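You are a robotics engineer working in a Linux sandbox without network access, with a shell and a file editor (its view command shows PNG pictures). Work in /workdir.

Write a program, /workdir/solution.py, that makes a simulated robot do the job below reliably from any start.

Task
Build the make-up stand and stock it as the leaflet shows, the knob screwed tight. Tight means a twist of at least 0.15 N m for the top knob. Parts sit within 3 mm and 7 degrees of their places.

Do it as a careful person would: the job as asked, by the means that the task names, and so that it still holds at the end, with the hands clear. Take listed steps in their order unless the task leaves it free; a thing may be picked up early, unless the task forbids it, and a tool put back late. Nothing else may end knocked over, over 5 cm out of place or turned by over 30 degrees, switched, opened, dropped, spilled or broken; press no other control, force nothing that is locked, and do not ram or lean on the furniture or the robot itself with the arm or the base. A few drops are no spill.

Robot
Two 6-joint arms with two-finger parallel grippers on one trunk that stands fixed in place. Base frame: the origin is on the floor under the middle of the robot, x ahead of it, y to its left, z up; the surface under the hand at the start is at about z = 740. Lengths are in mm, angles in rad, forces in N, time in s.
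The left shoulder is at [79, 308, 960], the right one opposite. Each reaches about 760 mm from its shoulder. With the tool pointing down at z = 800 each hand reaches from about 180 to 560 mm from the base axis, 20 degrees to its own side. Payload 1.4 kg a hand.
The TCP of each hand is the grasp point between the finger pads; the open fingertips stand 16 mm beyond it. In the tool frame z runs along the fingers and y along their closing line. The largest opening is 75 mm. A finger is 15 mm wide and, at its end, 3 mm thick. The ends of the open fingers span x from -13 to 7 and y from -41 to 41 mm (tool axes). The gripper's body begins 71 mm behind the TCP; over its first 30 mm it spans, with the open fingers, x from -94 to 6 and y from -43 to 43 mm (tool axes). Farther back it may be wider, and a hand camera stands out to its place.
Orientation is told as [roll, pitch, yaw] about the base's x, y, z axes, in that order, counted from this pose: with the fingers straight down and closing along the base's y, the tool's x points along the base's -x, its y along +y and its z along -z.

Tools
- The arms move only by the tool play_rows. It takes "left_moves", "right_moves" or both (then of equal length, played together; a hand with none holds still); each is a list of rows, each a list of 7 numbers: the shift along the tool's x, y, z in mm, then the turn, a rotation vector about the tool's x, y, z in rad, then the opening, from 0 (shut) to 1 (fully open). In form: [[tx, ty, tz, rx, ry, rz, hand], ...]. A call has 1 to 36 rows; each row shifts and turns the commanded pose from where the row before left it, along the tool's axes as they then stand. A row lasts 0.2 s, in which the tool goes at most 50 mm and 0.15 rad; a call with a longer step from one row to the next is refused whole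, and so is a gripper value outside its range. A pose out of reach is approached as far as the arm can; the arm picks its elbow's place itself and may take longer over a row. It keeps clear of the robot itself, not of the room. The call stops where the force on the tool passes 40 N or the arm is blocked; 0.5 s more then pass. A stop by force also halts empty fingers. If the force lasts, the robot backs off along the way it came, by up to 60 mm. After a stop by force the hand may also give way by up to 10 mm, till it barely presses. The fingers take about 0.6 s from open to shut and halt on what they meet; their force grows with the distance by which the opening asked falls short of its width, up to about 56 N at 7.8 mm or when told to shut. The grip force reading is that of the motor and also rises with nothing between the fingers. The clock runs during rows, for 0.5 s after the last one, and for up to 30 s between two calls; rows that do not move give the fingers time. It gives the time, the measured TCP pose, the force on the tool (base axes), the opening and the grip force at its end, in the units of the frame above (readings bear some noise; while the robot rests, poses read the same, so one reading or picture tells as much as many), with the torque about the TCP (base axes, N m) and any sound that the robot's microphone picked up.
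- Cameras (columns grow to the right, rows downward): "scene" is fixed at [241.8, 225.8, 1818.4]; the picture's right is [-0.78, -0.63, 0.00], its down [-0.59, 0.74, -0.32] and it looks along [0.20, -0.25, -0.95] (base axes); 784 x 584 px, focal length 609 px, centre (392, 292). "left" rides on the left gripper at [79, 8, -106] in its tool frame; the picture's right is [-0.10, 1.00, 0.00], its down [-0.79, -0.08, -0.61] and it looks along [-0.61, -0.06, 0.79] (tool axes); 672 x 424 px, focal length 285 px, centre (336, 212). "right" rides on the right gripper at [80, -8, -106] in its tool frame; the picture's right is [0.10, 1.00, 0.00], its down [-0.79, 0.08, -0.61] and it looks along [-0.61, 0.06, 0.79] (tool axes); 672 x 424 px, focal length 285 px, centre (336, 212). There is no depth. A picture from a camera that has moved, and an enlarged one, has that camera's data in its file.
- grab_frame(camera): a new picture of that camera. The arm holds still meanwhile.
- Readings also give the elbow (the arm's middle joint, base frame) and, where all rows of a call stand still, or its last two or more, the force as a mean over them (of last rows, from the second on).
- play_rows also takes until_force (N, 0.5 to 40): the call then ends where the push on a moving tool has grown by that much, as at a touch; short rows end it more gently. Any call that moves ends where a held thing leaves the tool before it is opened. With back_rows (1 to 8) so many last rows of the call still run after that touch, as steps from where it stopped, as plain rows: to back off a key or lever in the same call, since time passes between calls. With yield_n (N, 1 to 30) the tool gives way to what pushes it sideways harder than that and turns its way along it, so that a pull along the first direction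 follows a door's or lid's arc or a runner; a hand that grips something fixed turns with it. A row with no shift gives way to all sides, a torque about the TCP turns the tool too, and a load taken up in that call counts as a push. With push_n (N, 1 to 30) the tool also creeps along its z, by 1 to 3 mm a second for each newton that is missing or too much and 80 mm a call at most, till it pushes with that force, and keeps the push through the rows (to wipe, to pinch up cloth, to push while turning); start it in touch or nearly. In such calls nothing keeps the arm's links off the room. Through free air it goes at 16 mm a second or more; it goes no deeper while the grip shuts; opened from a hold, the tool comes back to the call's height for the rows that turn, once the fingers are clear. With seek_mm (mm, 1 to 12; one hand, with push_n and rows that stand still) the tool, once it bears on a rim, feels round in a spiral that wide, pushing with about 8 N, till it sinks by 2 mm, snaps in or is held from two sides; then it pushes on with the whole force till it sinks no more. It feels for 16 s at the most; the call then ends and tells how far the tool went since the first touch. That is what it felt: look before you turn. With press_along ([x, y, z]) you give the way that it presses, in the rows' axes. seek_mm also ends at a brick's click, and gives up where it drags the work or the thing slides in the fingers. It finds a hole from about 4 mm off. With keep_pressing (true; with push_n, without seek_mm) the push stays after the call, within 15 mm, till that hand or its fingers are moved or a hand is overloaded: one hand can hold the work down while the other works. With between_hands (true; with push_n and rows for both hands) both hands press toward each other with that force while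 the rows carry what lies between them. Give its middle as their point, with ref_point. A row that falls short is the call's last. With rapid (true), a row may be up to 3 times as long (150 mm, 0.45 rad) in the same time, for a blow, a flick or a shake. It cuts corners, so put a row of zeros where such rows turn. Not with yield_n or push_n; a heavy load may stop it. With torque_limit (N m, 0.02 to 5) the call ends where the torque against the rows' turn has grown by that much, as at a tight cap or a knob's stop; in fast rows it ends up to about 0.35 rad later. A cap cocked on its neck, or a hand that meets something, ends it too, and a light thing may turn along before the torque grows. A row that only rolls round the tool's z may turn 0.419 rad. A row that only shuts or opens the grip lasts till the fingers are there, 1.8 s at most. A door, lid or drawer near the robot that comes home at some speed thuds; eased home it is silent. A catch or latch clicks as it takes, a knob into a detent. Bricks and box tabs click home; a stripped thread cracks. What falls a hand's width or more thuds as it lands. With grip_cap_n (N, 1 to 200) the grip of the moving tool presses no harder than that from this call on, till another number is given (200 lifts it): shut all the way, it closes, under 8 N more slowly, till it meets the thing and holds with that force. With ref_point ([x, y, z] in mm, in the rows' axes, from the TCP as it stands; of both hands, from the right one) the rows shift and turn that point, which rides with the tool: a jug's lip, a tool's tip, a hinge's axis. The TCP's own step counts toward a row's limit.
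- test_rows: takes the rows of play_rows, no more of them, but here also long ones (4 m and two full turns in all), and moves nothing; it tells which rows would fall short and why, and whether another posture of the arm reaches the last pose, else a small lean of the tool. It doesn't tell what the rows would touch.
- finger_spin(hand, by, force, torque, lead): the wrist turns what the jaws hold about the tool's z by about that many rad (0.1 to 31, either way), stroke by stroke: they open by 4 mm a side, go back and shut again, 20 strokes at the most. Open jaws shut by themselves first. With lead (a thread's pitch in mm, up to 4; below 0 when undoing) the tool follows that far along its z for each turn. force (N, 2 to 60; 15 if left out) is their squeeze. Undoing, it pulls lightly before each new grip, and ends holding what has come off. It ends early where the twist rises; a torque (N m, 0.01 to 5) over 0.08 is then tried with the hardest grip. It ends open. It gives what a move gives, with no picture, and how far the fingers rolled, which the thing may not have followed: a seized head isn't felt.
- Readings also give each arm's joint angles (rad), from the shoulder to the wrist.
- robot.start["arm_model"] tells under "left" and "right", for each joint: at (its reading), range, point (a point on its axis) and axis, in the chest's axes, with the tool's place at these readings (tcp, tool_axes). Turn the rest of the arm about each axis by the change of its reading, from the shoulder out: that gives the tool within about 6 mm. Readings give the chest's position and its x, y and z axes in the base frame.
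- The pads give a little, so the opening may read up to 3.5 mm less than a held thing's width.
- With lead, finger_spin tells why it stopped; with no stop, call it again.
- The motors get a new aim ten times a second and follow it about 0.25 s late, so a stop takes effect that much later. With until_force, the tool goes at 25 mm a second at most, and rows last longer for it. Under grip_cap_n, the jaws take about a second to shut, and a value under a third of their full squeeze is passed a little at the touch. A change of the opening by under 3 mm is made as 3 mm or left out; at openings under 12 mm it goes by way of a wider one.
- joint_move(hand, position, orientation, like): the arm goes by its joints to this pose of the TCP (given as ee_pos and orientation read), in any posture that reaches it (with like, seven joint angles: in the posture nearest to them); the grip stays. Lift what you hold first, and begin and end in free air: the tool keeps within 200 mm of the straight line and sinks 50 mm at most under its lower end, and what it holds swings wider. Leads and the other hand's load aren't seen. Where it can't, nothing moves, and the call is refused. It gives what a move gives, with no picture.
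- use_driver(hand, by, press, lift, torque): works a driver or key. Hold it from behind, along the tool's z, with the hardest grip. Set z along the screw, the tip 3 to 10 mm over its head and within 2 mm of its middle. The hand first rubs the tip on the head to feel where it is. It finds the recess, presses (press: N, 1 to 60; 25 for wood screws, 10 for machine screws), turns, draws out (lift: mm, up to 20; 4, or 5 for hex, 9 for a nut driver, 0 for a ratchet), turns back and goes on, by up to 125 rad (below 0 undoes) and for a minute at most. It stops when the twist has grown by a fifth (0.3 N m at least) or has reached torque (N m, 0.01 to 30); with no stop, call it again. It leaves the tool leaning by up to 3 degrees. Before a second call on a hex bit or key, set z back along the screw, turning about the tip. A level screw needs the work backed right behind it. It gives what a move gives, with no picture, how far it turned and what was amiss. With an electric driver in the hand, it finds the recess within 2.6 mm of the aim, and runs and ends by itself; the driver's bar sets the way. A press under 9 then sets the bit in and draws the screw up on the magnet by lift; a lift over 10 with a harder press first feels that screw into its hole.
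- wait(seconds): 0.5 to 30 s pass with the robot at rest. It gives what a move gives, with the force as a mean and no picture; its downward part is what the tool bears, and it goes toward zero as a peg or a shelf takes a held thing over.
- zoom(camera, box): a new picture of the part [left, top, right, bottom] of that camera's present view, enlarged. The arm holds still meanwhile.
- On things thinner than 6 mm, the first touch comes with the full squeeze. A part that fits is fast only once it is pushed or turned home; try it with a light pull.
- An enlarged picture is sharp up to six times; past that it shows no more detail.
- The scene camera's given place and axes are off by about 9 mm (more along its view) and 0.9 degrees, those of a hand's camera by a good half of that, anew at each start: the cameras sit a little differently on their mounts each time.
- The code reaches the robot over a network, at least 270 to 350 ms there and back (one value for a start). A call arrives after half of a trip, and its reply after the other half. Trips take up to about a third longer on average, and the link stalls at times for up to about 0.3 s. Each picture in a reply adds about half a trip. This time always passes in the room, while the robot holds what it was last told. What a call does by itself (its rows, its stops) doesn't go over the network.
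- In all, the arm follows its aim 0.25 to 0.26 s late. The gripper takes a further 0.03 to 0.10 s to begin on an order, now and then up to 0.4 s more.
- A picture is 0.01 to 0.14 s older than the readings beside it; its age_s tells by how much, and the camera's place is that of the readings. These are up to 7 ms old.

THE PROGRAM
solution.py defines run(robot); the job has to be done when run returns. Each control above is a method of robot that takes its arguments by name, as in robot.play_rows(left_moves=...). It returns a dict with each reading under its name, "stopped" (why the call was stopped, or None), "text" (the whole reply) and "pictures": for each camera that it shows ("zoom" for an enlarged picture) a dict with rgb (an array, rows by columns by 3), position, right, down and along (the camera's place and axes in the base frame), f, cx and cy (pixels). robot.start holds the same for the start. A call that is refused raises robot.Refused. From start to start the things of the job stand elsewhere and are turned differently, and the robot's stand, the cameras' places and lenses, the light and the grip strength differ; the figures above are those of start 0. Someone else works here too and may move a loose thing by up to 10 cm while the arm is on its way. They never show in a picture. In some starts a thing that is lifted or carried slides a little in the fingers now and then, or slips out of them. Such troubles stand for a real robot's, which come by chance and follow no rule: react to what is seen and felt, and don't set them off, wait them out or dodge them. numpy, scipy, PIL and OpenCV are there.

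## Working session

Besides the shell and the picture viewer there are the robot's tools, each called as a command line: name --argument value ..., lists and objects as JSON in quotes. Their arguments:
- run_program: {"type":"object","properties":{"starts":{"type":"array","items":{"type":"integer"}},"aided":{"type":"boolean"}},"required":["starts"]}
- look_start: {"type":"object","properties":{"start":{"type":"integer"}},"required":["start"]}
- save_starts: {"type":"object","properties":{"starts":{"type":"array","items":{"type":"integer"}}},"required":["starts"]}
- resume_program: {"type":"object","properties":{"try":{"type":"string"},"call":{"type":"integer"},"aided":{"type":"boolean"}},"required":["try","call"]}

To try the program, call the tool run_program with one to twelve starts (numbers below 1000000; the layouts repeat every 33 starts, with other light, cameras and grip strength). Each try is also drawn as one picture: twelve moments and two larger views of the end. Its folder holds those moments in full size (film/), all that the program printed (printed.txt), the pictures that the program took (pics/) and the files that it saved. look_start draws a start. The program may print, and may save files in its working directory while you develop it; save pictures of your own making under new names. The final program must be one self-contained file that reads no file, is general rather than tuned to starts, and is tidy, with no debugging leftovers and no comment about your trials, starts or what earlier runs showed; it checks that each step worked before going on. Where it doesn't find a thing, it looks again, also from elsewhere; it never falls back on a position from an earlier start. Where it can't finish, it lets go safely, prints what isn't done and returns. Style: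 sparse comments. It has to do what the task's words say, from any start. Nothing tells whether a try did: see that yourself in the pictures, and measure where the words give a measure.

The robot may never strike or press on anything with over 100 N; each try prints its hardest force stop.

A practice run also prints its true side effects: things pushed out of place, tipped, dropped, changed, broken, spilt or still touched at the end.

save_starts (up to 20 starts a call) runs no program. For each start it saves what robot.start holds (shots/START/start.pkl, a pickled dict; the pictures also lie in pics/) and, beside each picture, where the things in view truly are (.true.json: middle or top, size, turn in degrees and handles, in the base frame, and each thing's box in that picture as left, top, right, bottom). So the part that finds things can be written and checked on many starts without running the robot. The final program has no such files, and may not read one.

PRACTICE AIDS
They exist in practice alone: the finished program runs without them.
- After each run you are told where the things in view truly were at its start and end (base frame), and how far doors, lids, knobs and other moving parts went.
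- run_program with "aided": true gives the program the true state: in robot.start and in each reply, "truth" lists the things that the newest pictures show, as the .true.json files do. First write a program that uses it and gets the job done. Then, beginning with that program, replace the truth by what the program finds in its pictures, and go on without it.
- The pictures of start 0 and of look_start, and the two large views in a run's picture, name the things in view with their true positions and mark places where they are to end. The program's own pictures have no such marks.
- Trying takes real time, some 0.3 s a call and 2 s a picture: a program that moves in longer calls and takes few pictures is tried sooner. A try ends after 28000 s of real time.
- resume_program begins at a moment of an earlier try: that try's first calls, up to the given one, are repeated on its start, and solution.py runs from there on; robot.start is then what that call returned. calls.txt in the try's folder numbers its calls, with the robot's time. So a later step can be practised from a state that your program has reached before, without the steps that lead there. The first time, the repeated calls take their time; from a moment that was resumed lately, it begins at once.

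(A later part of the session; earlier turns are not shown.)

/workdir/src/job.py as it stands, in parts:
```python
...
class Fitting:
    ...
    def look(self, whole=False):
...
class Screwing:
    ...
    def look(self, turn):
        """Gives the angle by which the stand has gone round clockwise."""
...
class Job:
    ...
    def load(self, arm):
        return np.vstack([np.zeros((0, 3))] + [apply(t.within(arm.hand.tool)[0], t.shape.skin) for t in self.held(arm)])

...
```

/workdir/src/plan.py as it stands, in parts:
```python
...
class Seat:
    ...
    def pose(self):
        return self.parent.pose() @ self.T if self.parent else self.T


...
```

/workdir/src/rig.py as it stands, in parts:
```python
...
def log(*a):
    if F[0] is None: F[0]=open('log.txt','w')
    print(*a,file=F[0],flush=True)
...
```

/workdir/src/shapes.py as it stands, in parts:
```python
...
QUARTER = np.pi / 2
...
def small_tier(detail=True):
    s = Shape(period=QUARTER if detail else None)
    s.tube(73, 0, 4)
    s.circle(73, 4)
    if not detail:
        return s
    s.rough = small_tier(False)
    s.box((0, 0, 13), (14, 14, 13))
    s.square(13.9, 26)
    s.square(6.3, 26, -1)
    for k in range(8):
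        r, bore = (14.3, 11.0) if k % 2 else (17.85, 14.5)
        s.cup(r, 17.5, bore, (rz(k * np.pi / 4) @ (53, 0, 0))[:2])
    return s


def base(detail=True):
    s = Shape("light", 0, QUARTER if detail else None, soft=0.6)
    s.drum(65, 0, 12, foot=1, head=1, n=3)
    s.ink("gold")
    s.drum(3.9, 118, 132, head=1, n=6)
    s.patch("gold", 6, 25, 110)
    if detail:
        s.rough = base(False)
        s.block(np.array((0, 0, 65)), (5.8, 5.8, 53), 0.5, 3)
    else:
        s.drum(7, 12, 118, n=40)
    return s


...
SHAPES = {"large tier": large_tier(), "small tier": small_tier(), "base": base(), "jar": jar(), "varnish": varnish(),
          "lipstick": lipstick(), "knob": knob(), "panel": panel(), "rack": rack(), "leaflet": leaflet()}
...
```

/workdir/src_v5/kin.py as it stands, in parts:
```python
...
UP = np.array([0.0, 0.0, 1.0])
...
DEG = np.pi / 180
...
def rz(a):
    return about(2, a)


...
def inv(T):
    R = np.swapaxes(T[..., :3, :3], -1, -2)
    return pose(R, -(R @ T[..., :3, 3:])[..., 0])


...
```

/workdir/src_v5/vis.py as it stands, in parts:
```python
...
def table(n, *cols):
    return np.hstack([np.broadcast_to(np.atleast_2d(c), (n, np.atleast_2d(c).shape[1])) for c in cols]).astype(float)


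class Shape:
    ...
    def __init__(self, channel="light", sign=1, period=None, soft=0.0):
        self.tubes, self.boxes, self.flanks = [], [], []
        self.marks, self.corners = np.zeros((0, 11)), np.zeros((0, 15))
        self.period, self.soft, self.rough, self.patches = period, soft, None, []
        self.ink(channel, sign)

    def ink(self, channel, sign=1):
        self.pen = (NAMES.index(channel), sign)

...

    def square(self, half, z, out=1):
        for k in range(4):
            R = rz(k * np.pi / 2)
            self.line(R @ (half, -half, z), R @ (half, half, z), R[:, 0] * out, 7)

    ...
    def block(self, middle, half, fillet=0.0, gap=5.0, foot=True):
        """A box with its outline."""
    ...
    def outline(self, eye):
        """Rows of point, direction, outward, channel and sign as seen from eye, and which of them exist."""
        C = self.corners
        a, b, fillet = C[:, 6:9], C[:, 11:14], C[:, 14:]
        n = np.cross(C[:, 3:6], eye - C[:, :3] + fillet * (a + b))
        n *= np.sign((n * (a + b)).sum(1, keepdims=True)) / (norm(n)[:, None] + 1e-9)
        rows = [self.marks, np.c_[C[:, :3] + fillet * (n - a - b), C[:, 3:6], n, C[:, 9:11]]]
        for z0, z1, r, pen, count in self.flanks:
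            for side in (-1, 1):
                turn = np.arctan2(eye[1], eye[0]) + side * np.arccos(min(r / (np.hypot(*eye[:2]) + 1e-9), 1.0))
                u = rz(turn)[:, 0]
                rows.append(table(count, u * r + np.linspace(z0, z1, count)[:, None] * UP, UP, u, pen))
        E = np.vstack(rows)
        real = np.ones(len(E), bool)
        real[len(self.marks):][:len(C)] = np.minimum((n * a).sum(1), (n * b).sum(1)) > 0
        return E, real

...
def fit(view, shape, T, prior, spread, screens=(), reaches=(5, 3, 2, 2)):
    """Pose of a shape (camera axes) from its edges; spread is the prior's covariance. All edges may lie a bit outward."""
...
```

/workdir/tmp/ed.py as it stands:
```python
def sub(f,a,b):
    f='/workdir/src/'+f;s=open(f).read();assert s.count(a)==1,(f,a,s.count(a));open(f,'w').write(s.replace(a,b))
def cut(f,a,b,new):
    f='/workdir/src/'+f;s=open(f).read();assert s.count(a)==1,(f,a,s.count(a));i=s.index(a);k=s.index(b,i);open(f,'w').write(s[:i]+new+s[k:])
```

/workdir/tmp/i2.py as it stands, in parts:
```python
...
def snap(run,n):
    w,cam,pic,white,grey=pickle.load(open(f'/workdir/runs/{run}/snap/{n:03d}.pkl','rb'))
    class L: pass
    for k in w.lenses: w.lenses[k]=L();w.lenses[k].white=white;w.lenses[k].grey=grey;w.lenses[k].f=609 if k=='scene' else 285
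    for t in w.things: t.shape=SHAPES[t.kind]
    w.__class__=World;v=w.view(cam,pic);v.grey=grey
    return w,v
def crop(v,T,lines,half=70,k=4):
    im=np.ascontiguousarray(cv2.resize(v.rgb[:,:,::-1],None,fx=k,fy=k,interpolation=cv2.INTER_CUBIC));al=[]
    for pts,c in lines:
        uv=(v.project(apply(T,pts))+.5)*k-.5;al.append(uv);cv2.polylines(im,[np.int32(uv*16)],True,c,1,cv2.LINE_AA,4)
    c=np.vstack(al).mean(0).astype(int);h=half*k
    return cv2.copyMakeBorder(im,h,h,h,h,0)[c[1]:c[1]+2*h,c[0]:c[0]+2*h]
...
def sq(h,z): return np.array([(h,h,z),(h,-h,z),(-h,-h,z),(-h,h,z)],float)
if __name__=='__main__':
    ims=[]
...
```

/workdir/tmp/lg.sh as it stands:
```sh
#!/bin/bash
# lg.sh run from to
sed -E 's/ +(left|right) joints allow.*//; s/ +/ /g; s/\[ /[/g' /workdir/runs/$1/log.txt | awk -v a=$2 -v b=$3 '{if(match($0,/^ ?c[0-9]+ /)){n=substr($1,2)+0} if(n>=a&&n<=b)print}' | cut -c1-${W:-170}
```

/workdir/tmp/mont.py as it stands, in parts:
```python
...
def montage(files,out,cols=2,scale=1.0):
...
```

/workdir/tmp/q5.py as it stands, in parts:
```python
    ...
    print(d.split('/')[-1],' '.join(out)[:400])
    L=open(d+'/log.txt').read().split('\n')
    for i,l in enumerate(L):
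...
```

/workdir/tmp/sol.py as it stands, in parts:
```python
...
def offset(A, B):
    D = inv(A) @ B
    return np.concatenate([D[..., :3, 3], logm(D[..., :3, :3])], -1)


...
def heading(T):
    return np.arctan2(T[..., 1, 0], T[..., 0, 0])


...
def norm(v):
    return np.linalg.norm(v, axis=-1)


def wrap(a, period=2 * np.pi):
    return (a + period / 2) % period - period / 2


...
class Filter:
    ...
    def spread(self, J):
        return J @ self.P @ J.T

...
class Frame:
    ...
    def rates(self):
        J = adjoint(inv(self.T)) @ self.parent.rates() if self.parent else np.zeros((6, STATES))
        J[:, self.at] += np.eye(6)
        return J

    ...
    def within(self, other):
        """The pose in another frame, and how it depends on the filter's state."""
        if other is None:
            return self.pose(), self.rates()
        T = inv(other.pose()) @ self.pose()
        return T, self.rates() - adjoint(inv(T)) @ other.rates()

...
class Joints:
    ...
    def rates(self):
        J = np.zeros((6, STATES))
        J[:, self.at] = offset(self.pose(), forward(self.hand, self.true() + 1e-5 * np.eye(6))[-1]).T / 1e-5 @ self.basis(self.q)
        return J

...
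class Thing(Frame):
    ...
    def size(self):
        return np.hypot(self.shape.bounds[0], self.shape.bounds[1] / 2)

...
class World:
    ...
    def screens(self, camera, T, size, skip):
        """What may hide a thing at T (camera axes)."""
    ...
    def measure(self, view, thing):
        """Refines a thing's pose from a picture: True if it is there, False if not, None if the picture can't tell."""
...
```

```bash
cd /workdir; W=170 tmp/lg.sh 034_start5 0 62 | cut -c1-200 | head -120
```

```text
 c1 t2 join l n0 [277.2 572.9 963.8] F [-0.2 -0.2 -0.9] tz -0.02 gap 75.1 0.0 
 c2 t4 play l n9 [222.5 465.9 990.6] F [3.1 3. 2. ] tz -0.1 gap 75.1 0.1 
 c3 t5 join r n0 [287.9 -418.4 1001. ] F [0.3 -0.5 0.1] tz -0.04 gap 75.1 0.0 
 c4 t8 play r n8 [221.9 -462.7 990. ] F [5.3 -2.3 1.1] tz 0.06 gap 75.1 0.1 
 p1 scene f636 ?lea:0.87/1.0/0.52 ?lea:0.88/1.0/0.30 ?lea:0.50/1.0/0.30 ?lea:0.87/1.0/0.30 ?lea:0.88/1.0/0.28 lea:1.00/90/s7/d12.8
 p2 scene f1725 ?lip:0.79/1.0/0.68 ?lip:0.76/1.0/0.68 ?lip:0.52/1.0/0.34 ?lip:0.44/0.3/0.21 lip:0.89/96/s1/d3.0
 p3 scene f1474 ?sma:0.97/1.0/0.44 sma:0.99/518/s35/d20.7 ?lip:0.78/1.0/0.69 ?lip:0.78/1.0/0.69 ?lip:0.77/1.0/0.69 ?lip:0.72/1.0/0.61 ?lip:0.43/0.3/0.36 ?lip:0.76/1.0/0.3
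 p4 scene f1234 ?bas:0.74/1.0/0.43 ?bas:0.52/0.8/0.33 ?bas:0.48/1.0/0.29 bas:0.75/210/s9/d2.5 ?var:0.68/0.9/0.64 ?var:0.71/0.9/0.62 ?var:0.72/0.8/0.59 var:0.81/86/s0/d0.6
 p5 scene f985 ?lar:0.92/1.0/0.43 lar:0.94/620/s32/d20.5 ?rac:0.95/1.0/0.38 ?rac:0.67/1.0/0.30 ?rac:0.66/1.0/0.29 ?rac:0.44/1.0/0.21 rac:0.96/310/s13/d12.6 ?jar:0.66/1.0/
 c10 t40 play r n13 [417.3 -127.3 993.6] F [1.3 1.2 1.9] tz 0.04 gap 11.9 0.1 
 p6 right f285 lar:0.52/578/s2/d18.0 rac:0.93/296/s1/d4.1 sma:0.95/511/s7/d16.6 bas:0.87/201/s9/d7.1 kno:1.00/50/s1/d1.3 pan:0.96/48/s0/d0.8 pan:0.96/48/s1/d1.0 pan:1.00/
 c12 t44 play r n7 [458.6 51.5 944.2] F [-6. -4.7 -1.3] tz -0.04 gap 11.9 0.0 
 p7 right f285 lar:0.59/561/s4/d7.0 rac:0.93/299/s3/d2.3 sma:0.99/380/s2/d2.0 bas:0.77/192/s0/d0.3 kno:1.00/50/s0/d0.5 pan:0.96/49/s0/d0.4 pan:1.00/49/s0/d0.4 pan:1.00/50
 p8 right f524 bas:0.73/197/s2/d1.6
 c15 t50 play r n18 [229. -468.8 987.6] F [3. -3.2 2.3] tz 0.08 gap 11.9 0.0 
 c16 t52 play l n9 [439.7 311.6 962.3] F [-6.9 0.3 -2. ] tz -0.05 gap 12.2 0.0 
 p9 left f285 lar:0.88/608/s6/d10.2 rac:0.90/237/s6/d3.3 sma:0.93/482/s5/d4.4 bas:0.80/208/s5/d2.0 kno:0.96/50/s0/d0.4 pan:0.98/41/s1/d1.1 pan:0.67/42/s0/d0.6 pan:0.93/45
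 c18 t56 play l n7 [444.6 128.8 929.6] F [0.5 0.7 3. ] tz -0.07 gap 12.2 0.1 
 p10 left f285 lar:0.92/286/s7/d5.4 sma:0.96/454/s1/d1.6 bas:0.85/191/s1/d0.8 kno:0.98/50/s0/d0.2 jar:0.83/95/s1/d0.7 var:0.81/85/s1/d0.5 var:0.84/73/s7/d2.4 lip:0.86/96/
 p11 left f531 bas:0.77/194/s3/d1.4
CHECKPOINT 20 real 158
 p12 scene f743 lar:0.86/618/s2/d1.6 rac:0.98/310/s2/d3.2 sma:0.98/518/s1/d1.3 bas:0.84/210/s1/d1.2 kno:1.00/46/s0/d0.3 jar:0.78/96/s1/d1.0 jar:0.76/96/s0/d1.0 jar:0.72/9
## c21 t56 MOVE large tier [568.2 326.1] left lean 33 score 35 to [542.9 99.3 754. ]
 c22 t60 play l n8 [509.3 258.9 800.2] F [0. -0.7 3.1] tz 0.11 gap 16.2 0.0 
 p13 left f285 lar:0.84/590/s3/d2.4 sma:0.78/380/s1/d1.5 bas:0.75/211/s0/d0.4 jar:0.91/45/s1/d0.5 lip:0.94/67/s0/d0.5
## c23 t60 seen True [-0.8 0.6 0.6]
 c24 t62 play l n4 [519.5 252.9 779. ] F [-5.2 0.9 1.2] tz 0.06 gap 16.2 0.1 
 p14 left f506 lar:0.89/547/s7/d3.4
 c26 t65 play l n5 [539. 243.7 756.8] F [-6. 0.7 1.7] tz 0.01 gap 16.2 0.1 
## c26 t65 at grasp [-2. -1.6 0.1] [0.3 -0.4 0.7]
 c27 t67 play l n6 [536.6 245.1 756.2] F [-7. 0.4 0.9] tz -0.04 gap 16.2 0.1 
## c27 t67 at grasp [0.6 -1. -0.9] [0.3 -0.1 0.5]
 c28 t68 play l n1 [538.9 245.7 756.4] F [-6.3 0.5 3.1] tz 0.03 gap 3.5 57.5 
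## c28 t68 gap 3.5 of 4
 c29 t70 play l n6 [534.2 244.5 777. ] F [-0.3 -0.1 -5.1] tz -0.02 gap 3.5 57.9 
 p15 left f464 lar*:0.82/443/s2/d1.7
 c31 t73 play l n7 [520.6 129.1 912.9] F [0. -0.2 -4.9] tz -0.07 gap 3.5 58.4 
 p16 left f285 lar*:0.81/442/s1/d0.5 sma:0.99/511/s6/d5.0 bas:0.81/162/s3/d1.0 lip:0.88/77/s0/d0.5
## c32 t73 look True True [13.9 108.5 138.8] [-0.6 1.4 -0.5]
 c33 t76 play l n6 [523.6 18.6 905.7] F [-9.1 7.2 -3.8] tz -0.07 gap 3.5 58.2 
 p17 left f285 lar*:0.82/443/s0/d0.5 sma:0.99/477/s1/d2.3 bas:0.86/22/s0/d0.3 lip:0.89/96/s0/d0.8
## c34 t76 look True False [-2.7 -2.9 131.2] [-1. 0.8 -0.8]
 c35 t79 play l n6 [525.1 22.2 895.9] F [-1. 0.7 1.1] tz -0.09 gap 3.5 58.2 
 c36 t81 play l n6 [526.1 21.2 894.2] F [1.5 -0.3 1.3] tz -0.03 gap 3.5 57.8 
 p18 left f502 lar*:0.82/444/s1/d0.3 bas:0.87/23/s1/d0.8
## c37 t81 look True False [-0.6 1. 122.1] [0.1 0.1 0.3]
 c38 t83 play l n6 [526.6 21. 895.5] F [0.9 0.7 1.3] tz -0.04 gap 3.5 57.7 
 p19 left f502 lar*:0.82/445/s1/d0.2 bas:0.81/26/s1/d0.9
## c39 t83 look True True [-0.9 1. 122.8] [0. 0.2 0.5]
 c40 t86 play l n6 [526.6 20.2 894.6] F [1. -1.3 1.4] tz -0.01 gap 3.5 58.3 
 p20 left f502 lar*:0.82/445/s1/d0.2 bas:0.87/23/s0/d0.2
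## c41 t86 look True False [-1.1 0.1 121.8] [-0.1 0. 0.4]
 c42 t88 play l n6 [526.3 20.9 892.7] F [5.2 -3.9 0.3] tz 0.0 gap 3.5 58.1 
 p21 left f502 lar*:0.82/445/s0/d0.1 bas:0.88/24/s1/d0.9
## c43 t88 look True False [-0.7 0.7 119.9] [0. 0. 0.2]
 c44 t91 play l n7 [527.5 19.1 897.1] F [0.8 -0.1 0.4] tz 0.01 gap 3.5 57.3 
 p22 left f502 lar*:0.81/445/s1/d0.1 bas:0.92/24/s0/d0.6
## c45 t91 look True False [0.3 -1.6 124.5] [-0.2 -0.2 0.1]
 c46 t94 play l n6 [526.2 19.9 894.8] F [-3.3 2.9 -1.3] tz 0.02 gap 3.5 58.0 
 p23 left f502 lar*:0.83/445/s1/d0.1 bas:0.87/23/s1/d0.8
## c47 t94 look True False [-0.8 -0.3 122.1] [0. 0. 0.1]
 c48 t96 play l n6 [526.9 20.5 884.7] F [0.4 0.1 1.1] tz 0.02 gap 3.5 58.2 
 p24 left f502 lar*:0.80/445/s0/d0.2 bas:0.85/20/s0/d0.7
## c49 t96 look True False [-0. -0.2 111.7] [-0.3 -0.2 0.2]
 c50 t99 play l n6 [525.9 21.7 879.3] F [1.1 -0.8 1. ] tz 0.04 gap 3.5 58.5 
 c51 t101 play l n7 [527.7 20. 881.3] F [-2. 0.6 0.8] tz 0.04 gap 3.5 58.3 
 p25 left f502 lar*:0.82/445/s0/d0.0 bas:0.82/22/s0/d0.6
## c52 t101 look True False [0.7 -0.3 108.9] [0.2 0.1 -0. ]
 c53 t103 play l n6 [526.3 20.9 879.1] F [4.3 -2.5 0.3] tz 0.04 gap 3.5 57.9 
 p26 left f502 lar*:0.80/445/s0/d0.1 bas:0.78/23/s1/d1.0
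## c54 t103 look True False [0. 0.6 106.8] [0.3 0.2 -0. ]
 c55 t106 play l n5 [526.5 20.8 871.5] F [-3.5 2.6 2.4] tz 0.06 gap 3.5 58.0 
 p27 left f502 lar*:0.81/444/s2/d1.1 bas:0.79/24/s0/d0.4
## c56 t106 look True False [-0.2 0.7 100.3] [1. -0. -0.]
 c57 t108 play l n3 [526.8 21.1 866. ] F [4.3 -6.7 4.5] tz 0.2 gap 3.5 58.2 
 p28 left f502 lar*:0.64/435/s36/d4.9 bas:0.64/39/s2/d2.1 lar*:0.64/435/s36/d4.9 lar*:0.80/438/s4/d5.1
## c58 t108 look True False [0.3 2. 100.6] [4.4 -1.1 -0. ]
## c58 t108 blocked
 c59 t118 play l n36 [527. 22. 874.5] F [-9.2 5. 0.5] tz 0.01 gap 3.5 58.0 
 c60 t119 play l n3 [527.9 22.5 872.8] F [3.8 -5.6 5.5] tz 0.28 gap 3.5 57.6 
 p29 left f498 lar*:0.80/435/s5/d1.6 bas:0.74/23/s1/d1.4
## c61 t119 look True False [0.5 1.9 100.5] [-0.2 -0.1 0.5]
 c62 t121 play l n4 [527. 21.8 871.2] F [-3.2 0.7 3.7] tz 0.17 gap 3.5 57.5 
 p30 left f505 lar*:0.80/437/s0/d0.2 bas:0.78/23/s0/d1.2
## c63 t121 look True False [0.4 1.5 100. ] [0.3 -0.4 0.3]
```

```bash
cd /workdir/tmp; cat > q7.py <<'E'
from i2 import *
ims=[]
for run,n in (('034_start5',8),('034_start5',11),('034_start5',16),('034_start51',8),('034_start51',11),('034_start51',16)):
    w,v=snap(run,n);t=w.one('base');w.look(v);T=t.within(v.eye)[0]
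    print(run,n,np.degrees(heading(t.pose())).round(1),t.pose()[:3,3],np.degrees(np.sqrt(w.filter.spread(t.rates())[5,5])).round(2))
    ims.append(cv2.resize(crop(v,T,[(sq(5.8,118),(0,255,0)),(sq(5.8,12),(0,255,0))],110 if v.f>400 else 62,3 if v.f>400 else 5),(620,620)))
montage(ims,'m.png',3)
import glob
for run in ('034_start5','034_start51','033_start5'):
  o=[]
  for f in sorted(glob.glob(f'../runs/{run}/ck/*.pkl'),key=lambda f:int(f.split('/')[-1][:-4]))[:9]:
    j,st=pickle.load(open(f,'rb'));b=j.world.one('base');o.append('%s:%.1f'%(f.split('/')[-1][:-4],np.degrees(heading(b.pose()))))
  print(run,o)
E
OMP_NUM_THREADS=1 python q7.py
```

```text
034_start5 8 14.0 [534.9 101.6 740. ] 1.73
034_start5 11 11.9 [543.3  99.2 740. ] 1.49
034_start5 16 10.3 [545.   98.9 740. ] 1.24
034_start51 8 -15.0 [552.8  92.7 740. ] 1.76
034_start51 11 -9.9 [537.5 103.2 740.1] 1.15
034_start51 16 -9.7 [536.6 101.9 740.1] 1.08
034_start5 ['20:11.9', '155:10.5', '262:9.9', '389:9.1', '526:8.5', '619:7.9', '653:7.5', '683:7.6', '701:-79.0']
034_start51 ['20:-9.9', '128:-11.2', '242:-10.8', '369:-11.8', '388:-12.2', '517:-12.9', '650:-8.3', '734:-2.2', '773:-1.8']
033_start5 ['20:-1.2', '67:-1.2', '91:-1.2', '115:-2.1', '143:-2.2', '238:-1.9', '254:-92.3', '416:-91.8', '441:-91.5']
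```

View /workdir/tmp/m.png

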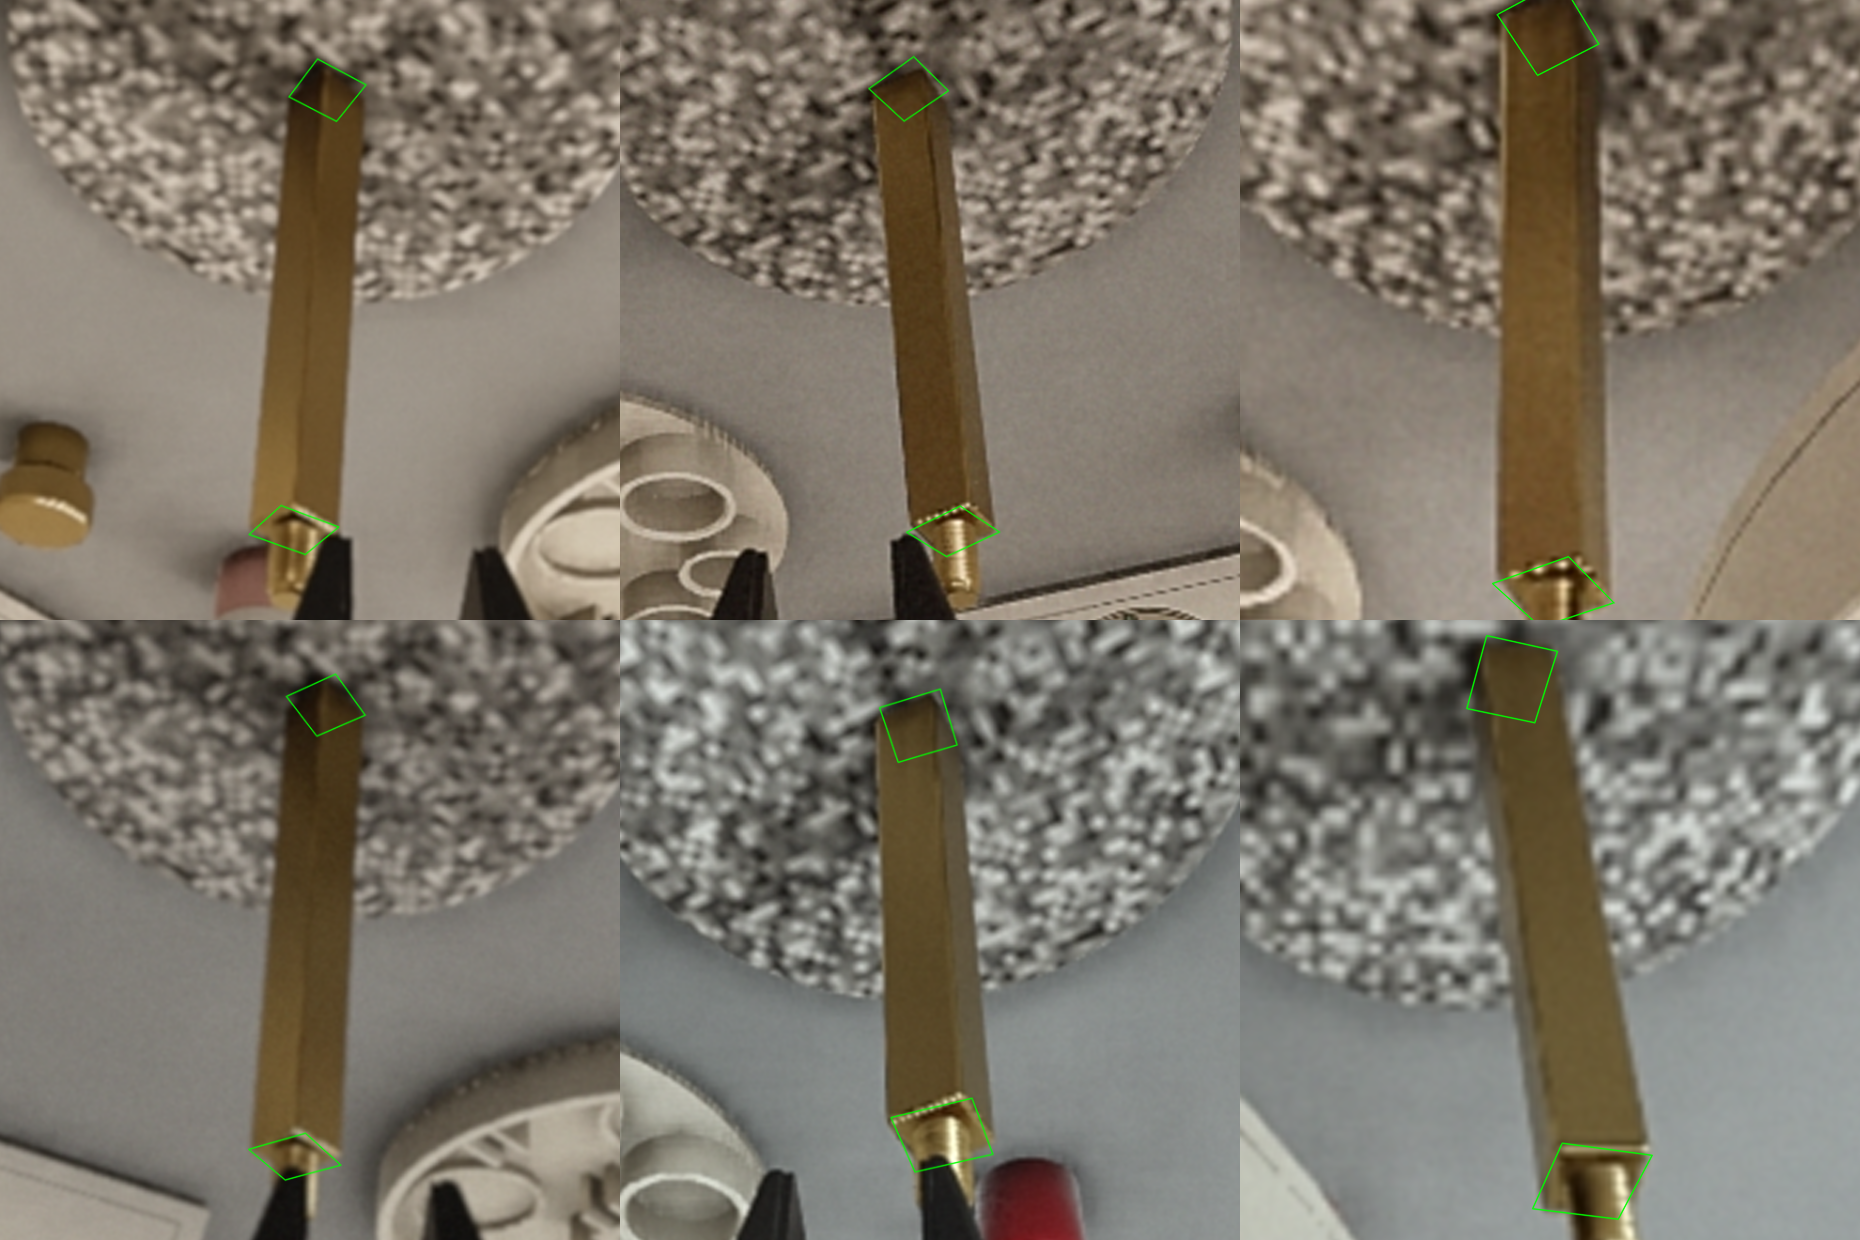

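```bash
cd /workdir; cat > tmp/e1.py <<'E'
from ed import *
sub('vis.py','self.tubes, self.boxes, self.flanks = [], [], []','self.tubes, self.boxes, self.flanks, self.ridges = [], [], [], []')
sub('vis.py','''        E = np.vstack(rows)
        real''','''        rows += [ridge for ridge in self.ridges if ridge[0, 6:8] @ eye[:2] > 0.8 * norm(eye[:2])]
        E = np.vstack(rows)
        real''')
sub('vis.py','''    def square(self''','''    def ridge(self, out, r, z0, z1, n):
        """An upright edge between two faces; it counts where both are seen."""
        self.ridges.append(table(n, out * r + np.linspace(z0, z1, n)[:, None] * UP, UP, out, self.pen))

    def square(self''')
sub('shapes.py','''        s.block(np.array((0, 0, 65)), (5.8, 5.8, 53), 0.5, 3)
''','''        s.block(np.array((0, 0, 65)), (5.8, 5.8, 53), 0.5, 3)
        s.ink("light", 0)
        for k in range(4):
            s.ridge(rz((k + 0.5) * QUARTER)[:, 0], 8, 25, 112, 30)
''')
E
PYTHONPATH=/workdir/tmp python tmp/e1.py; cd tmp; cat > q8.py <<'E'
from i2 import *
import glob,re,shapes
old=shapes.base();old.ridges=[]
def curve(run,n,shape):
    w,v=snap(run,n);t=w.one('base');w.measure(v,t);T=t.within(v.eye)[0];h=heading(t.pose());scr=w.screens(v.eye.pose(),T,t.size(),[t]);r=[]
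    S=np.diag(np.array([1,1,1,.005,.005,.06])**2)
    for a in np.arange(-45,45,7.5)*DEG:
        T0=T@pose(rz(a-h));f=fit(v,shape,T0,T0,S,scr);r.append((np.degrees(wrap(h+offset(T,f.T)[5],QUARTER)),f.quality,(f.quality-.4)*f.count,np.degrees(1/np.sqrt(1/np.linalg.inv(f.info+np.linalg.inv(S)*(np.arange(6)<5))[5,5]))))
    r.sort(key=lambda a:-a[2]);b=r[0];c=[a for a in r if abs(wrap((a[0]-b[0])*DEG,QUARTER))>6*DEG][0]
    return '%5.1f %.2f s%.1f (%5.1f %.2f)'%(b[0],b[1],b[3],c[0],c[1])
if __name__=='__main__':
  for d in sorted(glob.glob('../runs/03[234]_start*'))[int(sys.argv[1])::2]:
    run=d.split('/')[-1];L=open(d+'/log.txt').read().split('CHECKPOINT')[0]
    ns=[int(m) for m in re.findall(r'p(\d+) (?:left|right) f\d+ bas:\S+\n',L)][:2]
    cks=sorted(glob.glob(d+'/ck/*.pkl'),key=lambda f:int(f.split('/')[-1][:-4]));js=[pickle.load(open(f,'rb'))[0] for f in cks[:9]]
    j=[j for j in js if j.world.one('large tier').seat][0]
    print(run[2:].replace('_start',':').ljust(5),'%5.1f>%5.1f'%tuple(np.degrees(wrap(heading(x.pose()),QUARTER)) for x in (js[0].world.one('base'),j.world.one('large tier'))),'| new',*[curve(run,n,SHAPES['base']) for n in ns],'| old',*[curve(run,n,old)[:10] for n in ns])
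E
(OMP_NUM_THREADS=1 python q8.py 0 > a.txt 2>&1 & OMP_NUM_THREADS=1 python q8.py 1 > b.txt 2>&1; wait); cat a.txt b.txt | sort
```

```text
2:15   -1.5> -0.5 | new   0.9 0.78 s1.6 (-10.5 0.71)  -4.6 0.88 s0.8 (  3.6 0.86) | old  -8.0 0.79  -2.5 0.86
2:16   -5.0> -4.5 | new  -3.7 0.91 s1.1 ( 11.0 0.82)  -4.0 0.89 s0.8 (  4.0 0.88) | old   7.5 0.88  -1.8 0.89
2:18   -2.6> -1.6 | new   5.3 0.78 s1.0 ( -8.3 0.77)  -2.4 0.86 s0.8 (  5.1 0.85) | old   9.6 0.79   1.8 0.88
2:47   -1.2> -0.8 | new  -6.4 0.75 s1.4 (  2.8 0.73)   3.5 0.95 s0.8 ( -4.5 0.91) | old  20.9 0.78  -1.4 0.91
3:10    3.5>  2.5 | new   3.5 0.69 s1.6 ( 15.3 0.67)  -3.6 0.83 s0.8 (  4.9 0.81) | old -21.9 0.76  -2.5 0.86
3:11    7.2>  4.0 | new   1.6 0.86 s0.8 (-11.0 0.78)  -0.3 0.88 s1.2 (-11.6 0.79) | old   1.4 0.87  -0.2 0.87
3:17   -7.4> -7.3 | new   5.2 0.77 s1.1 ( 13.6 0.68)  -3.3 0.87 s1.1 (  5.0 0.81) | old  10.8 0.77  25.7 0.84
3:2     3.0>  3.7 | new   3.8 0.85 s1.0 ( -6.9 0.80)  -5.5 0.86 s1.3 (  6.2 0.83) | old   4.7 0.88   8.7 0.86
3:3     2.2>  2.6 | new   3.6 0.78 s1.1 ( -5.0 0.76)   1.6 0.83 s1.0 ( -7.0 0.80) | old  -6.4 0.86  -7.7 0.84
3:5    -1.2> -1.2 | new   1.8 0.69 s1.2 ( -4.5 0.66)  -4.0 0.82 s1.0 (  6.8 0.72) | old  -0.8 0.68 -39.6 0.79
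3:7    -7.2> -8.1 | new   2.8 0.83 s0.9 ( -5.1 0.80)   1.1 0.91 s0.9 ( -5.9 0.86) | old -23.3 0.85   2.7 0.93
3:9    -5.4> -5.5 | new  -0.5 0.89 s0.9 (-11.2 0.80)  -0.8 0.86 s1.2 ( 23.7 0.76) | old  -5.2 0.91  16.0 0.88
4:13   -1.8>  0.4 | new   1.0 0.90 s0.9 (-11.6 0.76)   2.6 0.82 s1.4 ( -5.6 0.81) | old  -1.8 0.87  -7.2 0.85
4:17   -7.4> -6.8 | new   2.4 0.78 s1.3 ( 14.7 0.66)  -2.5 0.86 s1.1 (  5.5 0.79) | old -15.4 0.75 -13.8 0.85
4:33    2.1>  2.8 | new  -3.6 0.73 s1.5 (  6.1 0.72)   0.7 0.89 s0.9 ( -7.4 0.85) | old -33.8 0.77 -11.1 0.86
4:36   -1.6>  0.5 | new   4.2 0.79 s1.0 ( -4.8 0.70)   1.0 0.84 s1.0 ( -7.2 0.80) | old  -6.4 0.80  -1.9 0.85
4:37    4.1>  2.7 | new   5.1 0.76 s1.3 (-37.9 0.65)   1.2 0.81 s1.0 ( -6.9 0.78) | old  10.0 0.75  -2.0 0.83
4:40    5.7>  4.1 | new  -5.4 0.79 s1.4 (  6.5 0.78)  -4.0 0.89 s1.0 (  3.0 0.88) | old  16.5 0.79   3.6 0.90
4:41   -1.1> -3.7 | new   8.6 0.75 s1.4 ( 18.3 0.68)   1.7 0.90 s0.9 ( -6.1 0.86) | old  14.1 0.76  -6.7 0.90
4:42   -6.1> -4.6 | new   1.6 0.81 s1.0 (  7.8 0.76)   0.6 0.88 s0.9 ( -6.4 0.84) | old   2.8 0.79  -2.1 0.87
4:43   -4.7> -4.1 | new   6.9 0.69 s1.3 ( -7.0 0.65)   4.4 0.87 s0.9 ( -3.6 0.85) | old  23.2 0.72   2.4 0.88
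4:48    4.1>  4.5 | new  -3.0 0.77 s1.2 (  5.5 0.73)  -4.1 0.85 s0.8 (  3.7 0.81) | old  20.7 0.74  -3.3 0.85
4:5    11.9>  7.9 | new   4.2 0.74 s1.2 ( -8.1 0.65)  -1.5 0.80 s1.0 (  4.9 0.76) | old -16.8 0.72 -42.8 0.79
4:51   -9.9> -1.8 | new   4.2 0.71 s1.2 ( -4.0 0.67)   1.3 0.88 s1.1 ( -4.8 0.84) | old -32.7 0.76  -2.7 0.91
```

```bash
cd /workdir; cat > tmp/e1.py <<'E'
from ed import *
cut('vis.py','    def ridge(self','    def square','''    def ridge(self, at, z0, z1, n):
        """An upright edge between two faces; it counts where both are seen."""
        self.ridges.append(table(n, at + np.linspace(z0, z1, n)[:, None] * UP, UP, at / norm(at), self.pen))

''')
sub('shapes.py','''        for k in range(4):
            s.ridge(rz((k + 0.5) * QUARTER)[:, 0], 8, 25, 112, 30)
''','''        for k in range(8):
            s.ridge(rz(k // 2 * QUARTER) @ ((6, 5.1, 0) if k % 2 else (5.1, 6, 0)), 25, 112, 20)
''')
E
PYTHONPATH=/workdir/tmp python tmp/e1.py; cd tmp; sed -i "s/,'| old',.*/)/" q8.py
(OMP_NUM_THREADS=1 python q8.py 0 > a.txt 2>&1 & OMP_NUM_THREADS=1 python q8.py 1 > b.txt 2>&1; wait); cat a.txt b.txt | sort
```

```text
2:15   -1.5> -0.5 | new  -3.8 0.82 s1.3 (  5.2 0.78)   0.1 0.90 s0.8 ( -7.8 0.78)
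2:16   -5.0> -4.5 | new   2.5 0.86 s1.1 ( 11.1 0.81)   0.2 0.89 s0.8 (  8.1 0.83)
2:18   -2.6> -1.6 | new  -5.1 0.77 s1.4 (  8.5 0.73)   0.9 0.86 s0.8 ( -6.0 0.78)
2:47   -1.2> -0.8 | new  -3.6 0.75 s1.4 (  7.1 0.72)  -0.6 0.93 s0.7 (  6.9 0.83)
3:10    3.5>  2.5 | new   8.2 0.70 s1.5 (  0.3 0.69)  -0.6 0.81 s0.8 ( -7.4 0.74)
3:11    7.2>  4.0 | new  -2.5 0.85 s0.8 (  6.0 0.78)  -1.5 0.84 s1.3 (  4.6 0.79)
3:17   -7.4> -7.3 | new   1.5 0.73 s1.3 (  9.3 0.73)  -0.2 0.82 s1.3 ( -7.9 0.79)
3:2     3.0>  3.7 | new   1.7 0.86 s1.0 (  8.8 0.74)   0.4 0.85 s1.3 ( -6.2 0.82)
3:3     2.2>  2.6 | new  -2.4 0.82 s1.2 (  5.2 0.78)  -3.5 0.85 s1.1 (  7.2 0.79)
3:5    -1.2> -1.2 | new  -3.7 0.64 s1.5 (  6.3 0.62)  -3.9 0.79 s1.0 (  6.0 0.72)
3:7    -7.2> -8.1 | new  -1.4 0.79 s0.9 (  8.4 0.76)  -2.7 0.90 s0.8 (  4.6 0.85)
3:9    -5.4> -5.5 | new  -2.4 0.85 s0.9 (  5.0 0.82)   3.9 0.84 s1.3 ( -2.1 0.80)
4:13   -1.8>  0.4 | new  -2.2 0.84 s1.0 (  4.7 0.83)  -1.8 0.83 s1.2 ( -9.7 0.77)
4:17   -7.4> -6.8 | new   1.8 0.78 s1.2 (  9.6 0.68)  -6.9 0.83 s1.2 (  2.8 0.80)
4:33    2.1>  2.8 | new   1.7 0.72 s1.2 (  9.8 0.69)  -4.0 0.85 s0.9 (  5.0 0.79)
4:36   -1.6>  0.5 | new   0.4 0.76 s1.1 (  8.1 0.69)  -2.5 0.83 s1.0 (  7.7 0.78)
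4:37    4.1>  2.7 | new   6.6 0.72 s1.2 ( -0.8 0.69)  -2.5 0.80 s1.0 (  5.1 0.79)
4:40    5.7>  4.1 | new   4.6 0.76 s1.3 ( -5.6 0.75)  -1.4 0.88 s0.9 ( -8.6 0.78)
4:41   -1.1> -3.7 | new   1.1 0.79 s1.2 (-13.7 0.71)  -2.9 0.89 s0.9 (  5.7 0.80)
4:42   -6.1> -4.6 | new   6.1 0.78 s1.0 ( 12.4 0.71)  -3.4 0.89 s0.9 (  5.1 0.79)
4:43   -4.7> -4.1 | new   1.7 0.67 s1.5 (  9.8 0.63)   0.8 0.86 s0.8 (  8.3 0.78)
4:48    4.1>  4.5 | new   5.3 0.73 s1.3 ( -7.6 0.72)  -0.2 0.82 s0.9 ( -7.2 0.78)
4:5    11.9>  7.9 | new   1.5 0.72 s1.3 ( -5.4 0.68)  -1.2 0.77 s1.0 (  5.5 0.70)
4:51   -9.9> -1.8 | new  -0.2 0.68 s1.4 (-32.7 0.62)  -1.2 0.85 s0.9 (  9.4 0.78)
```

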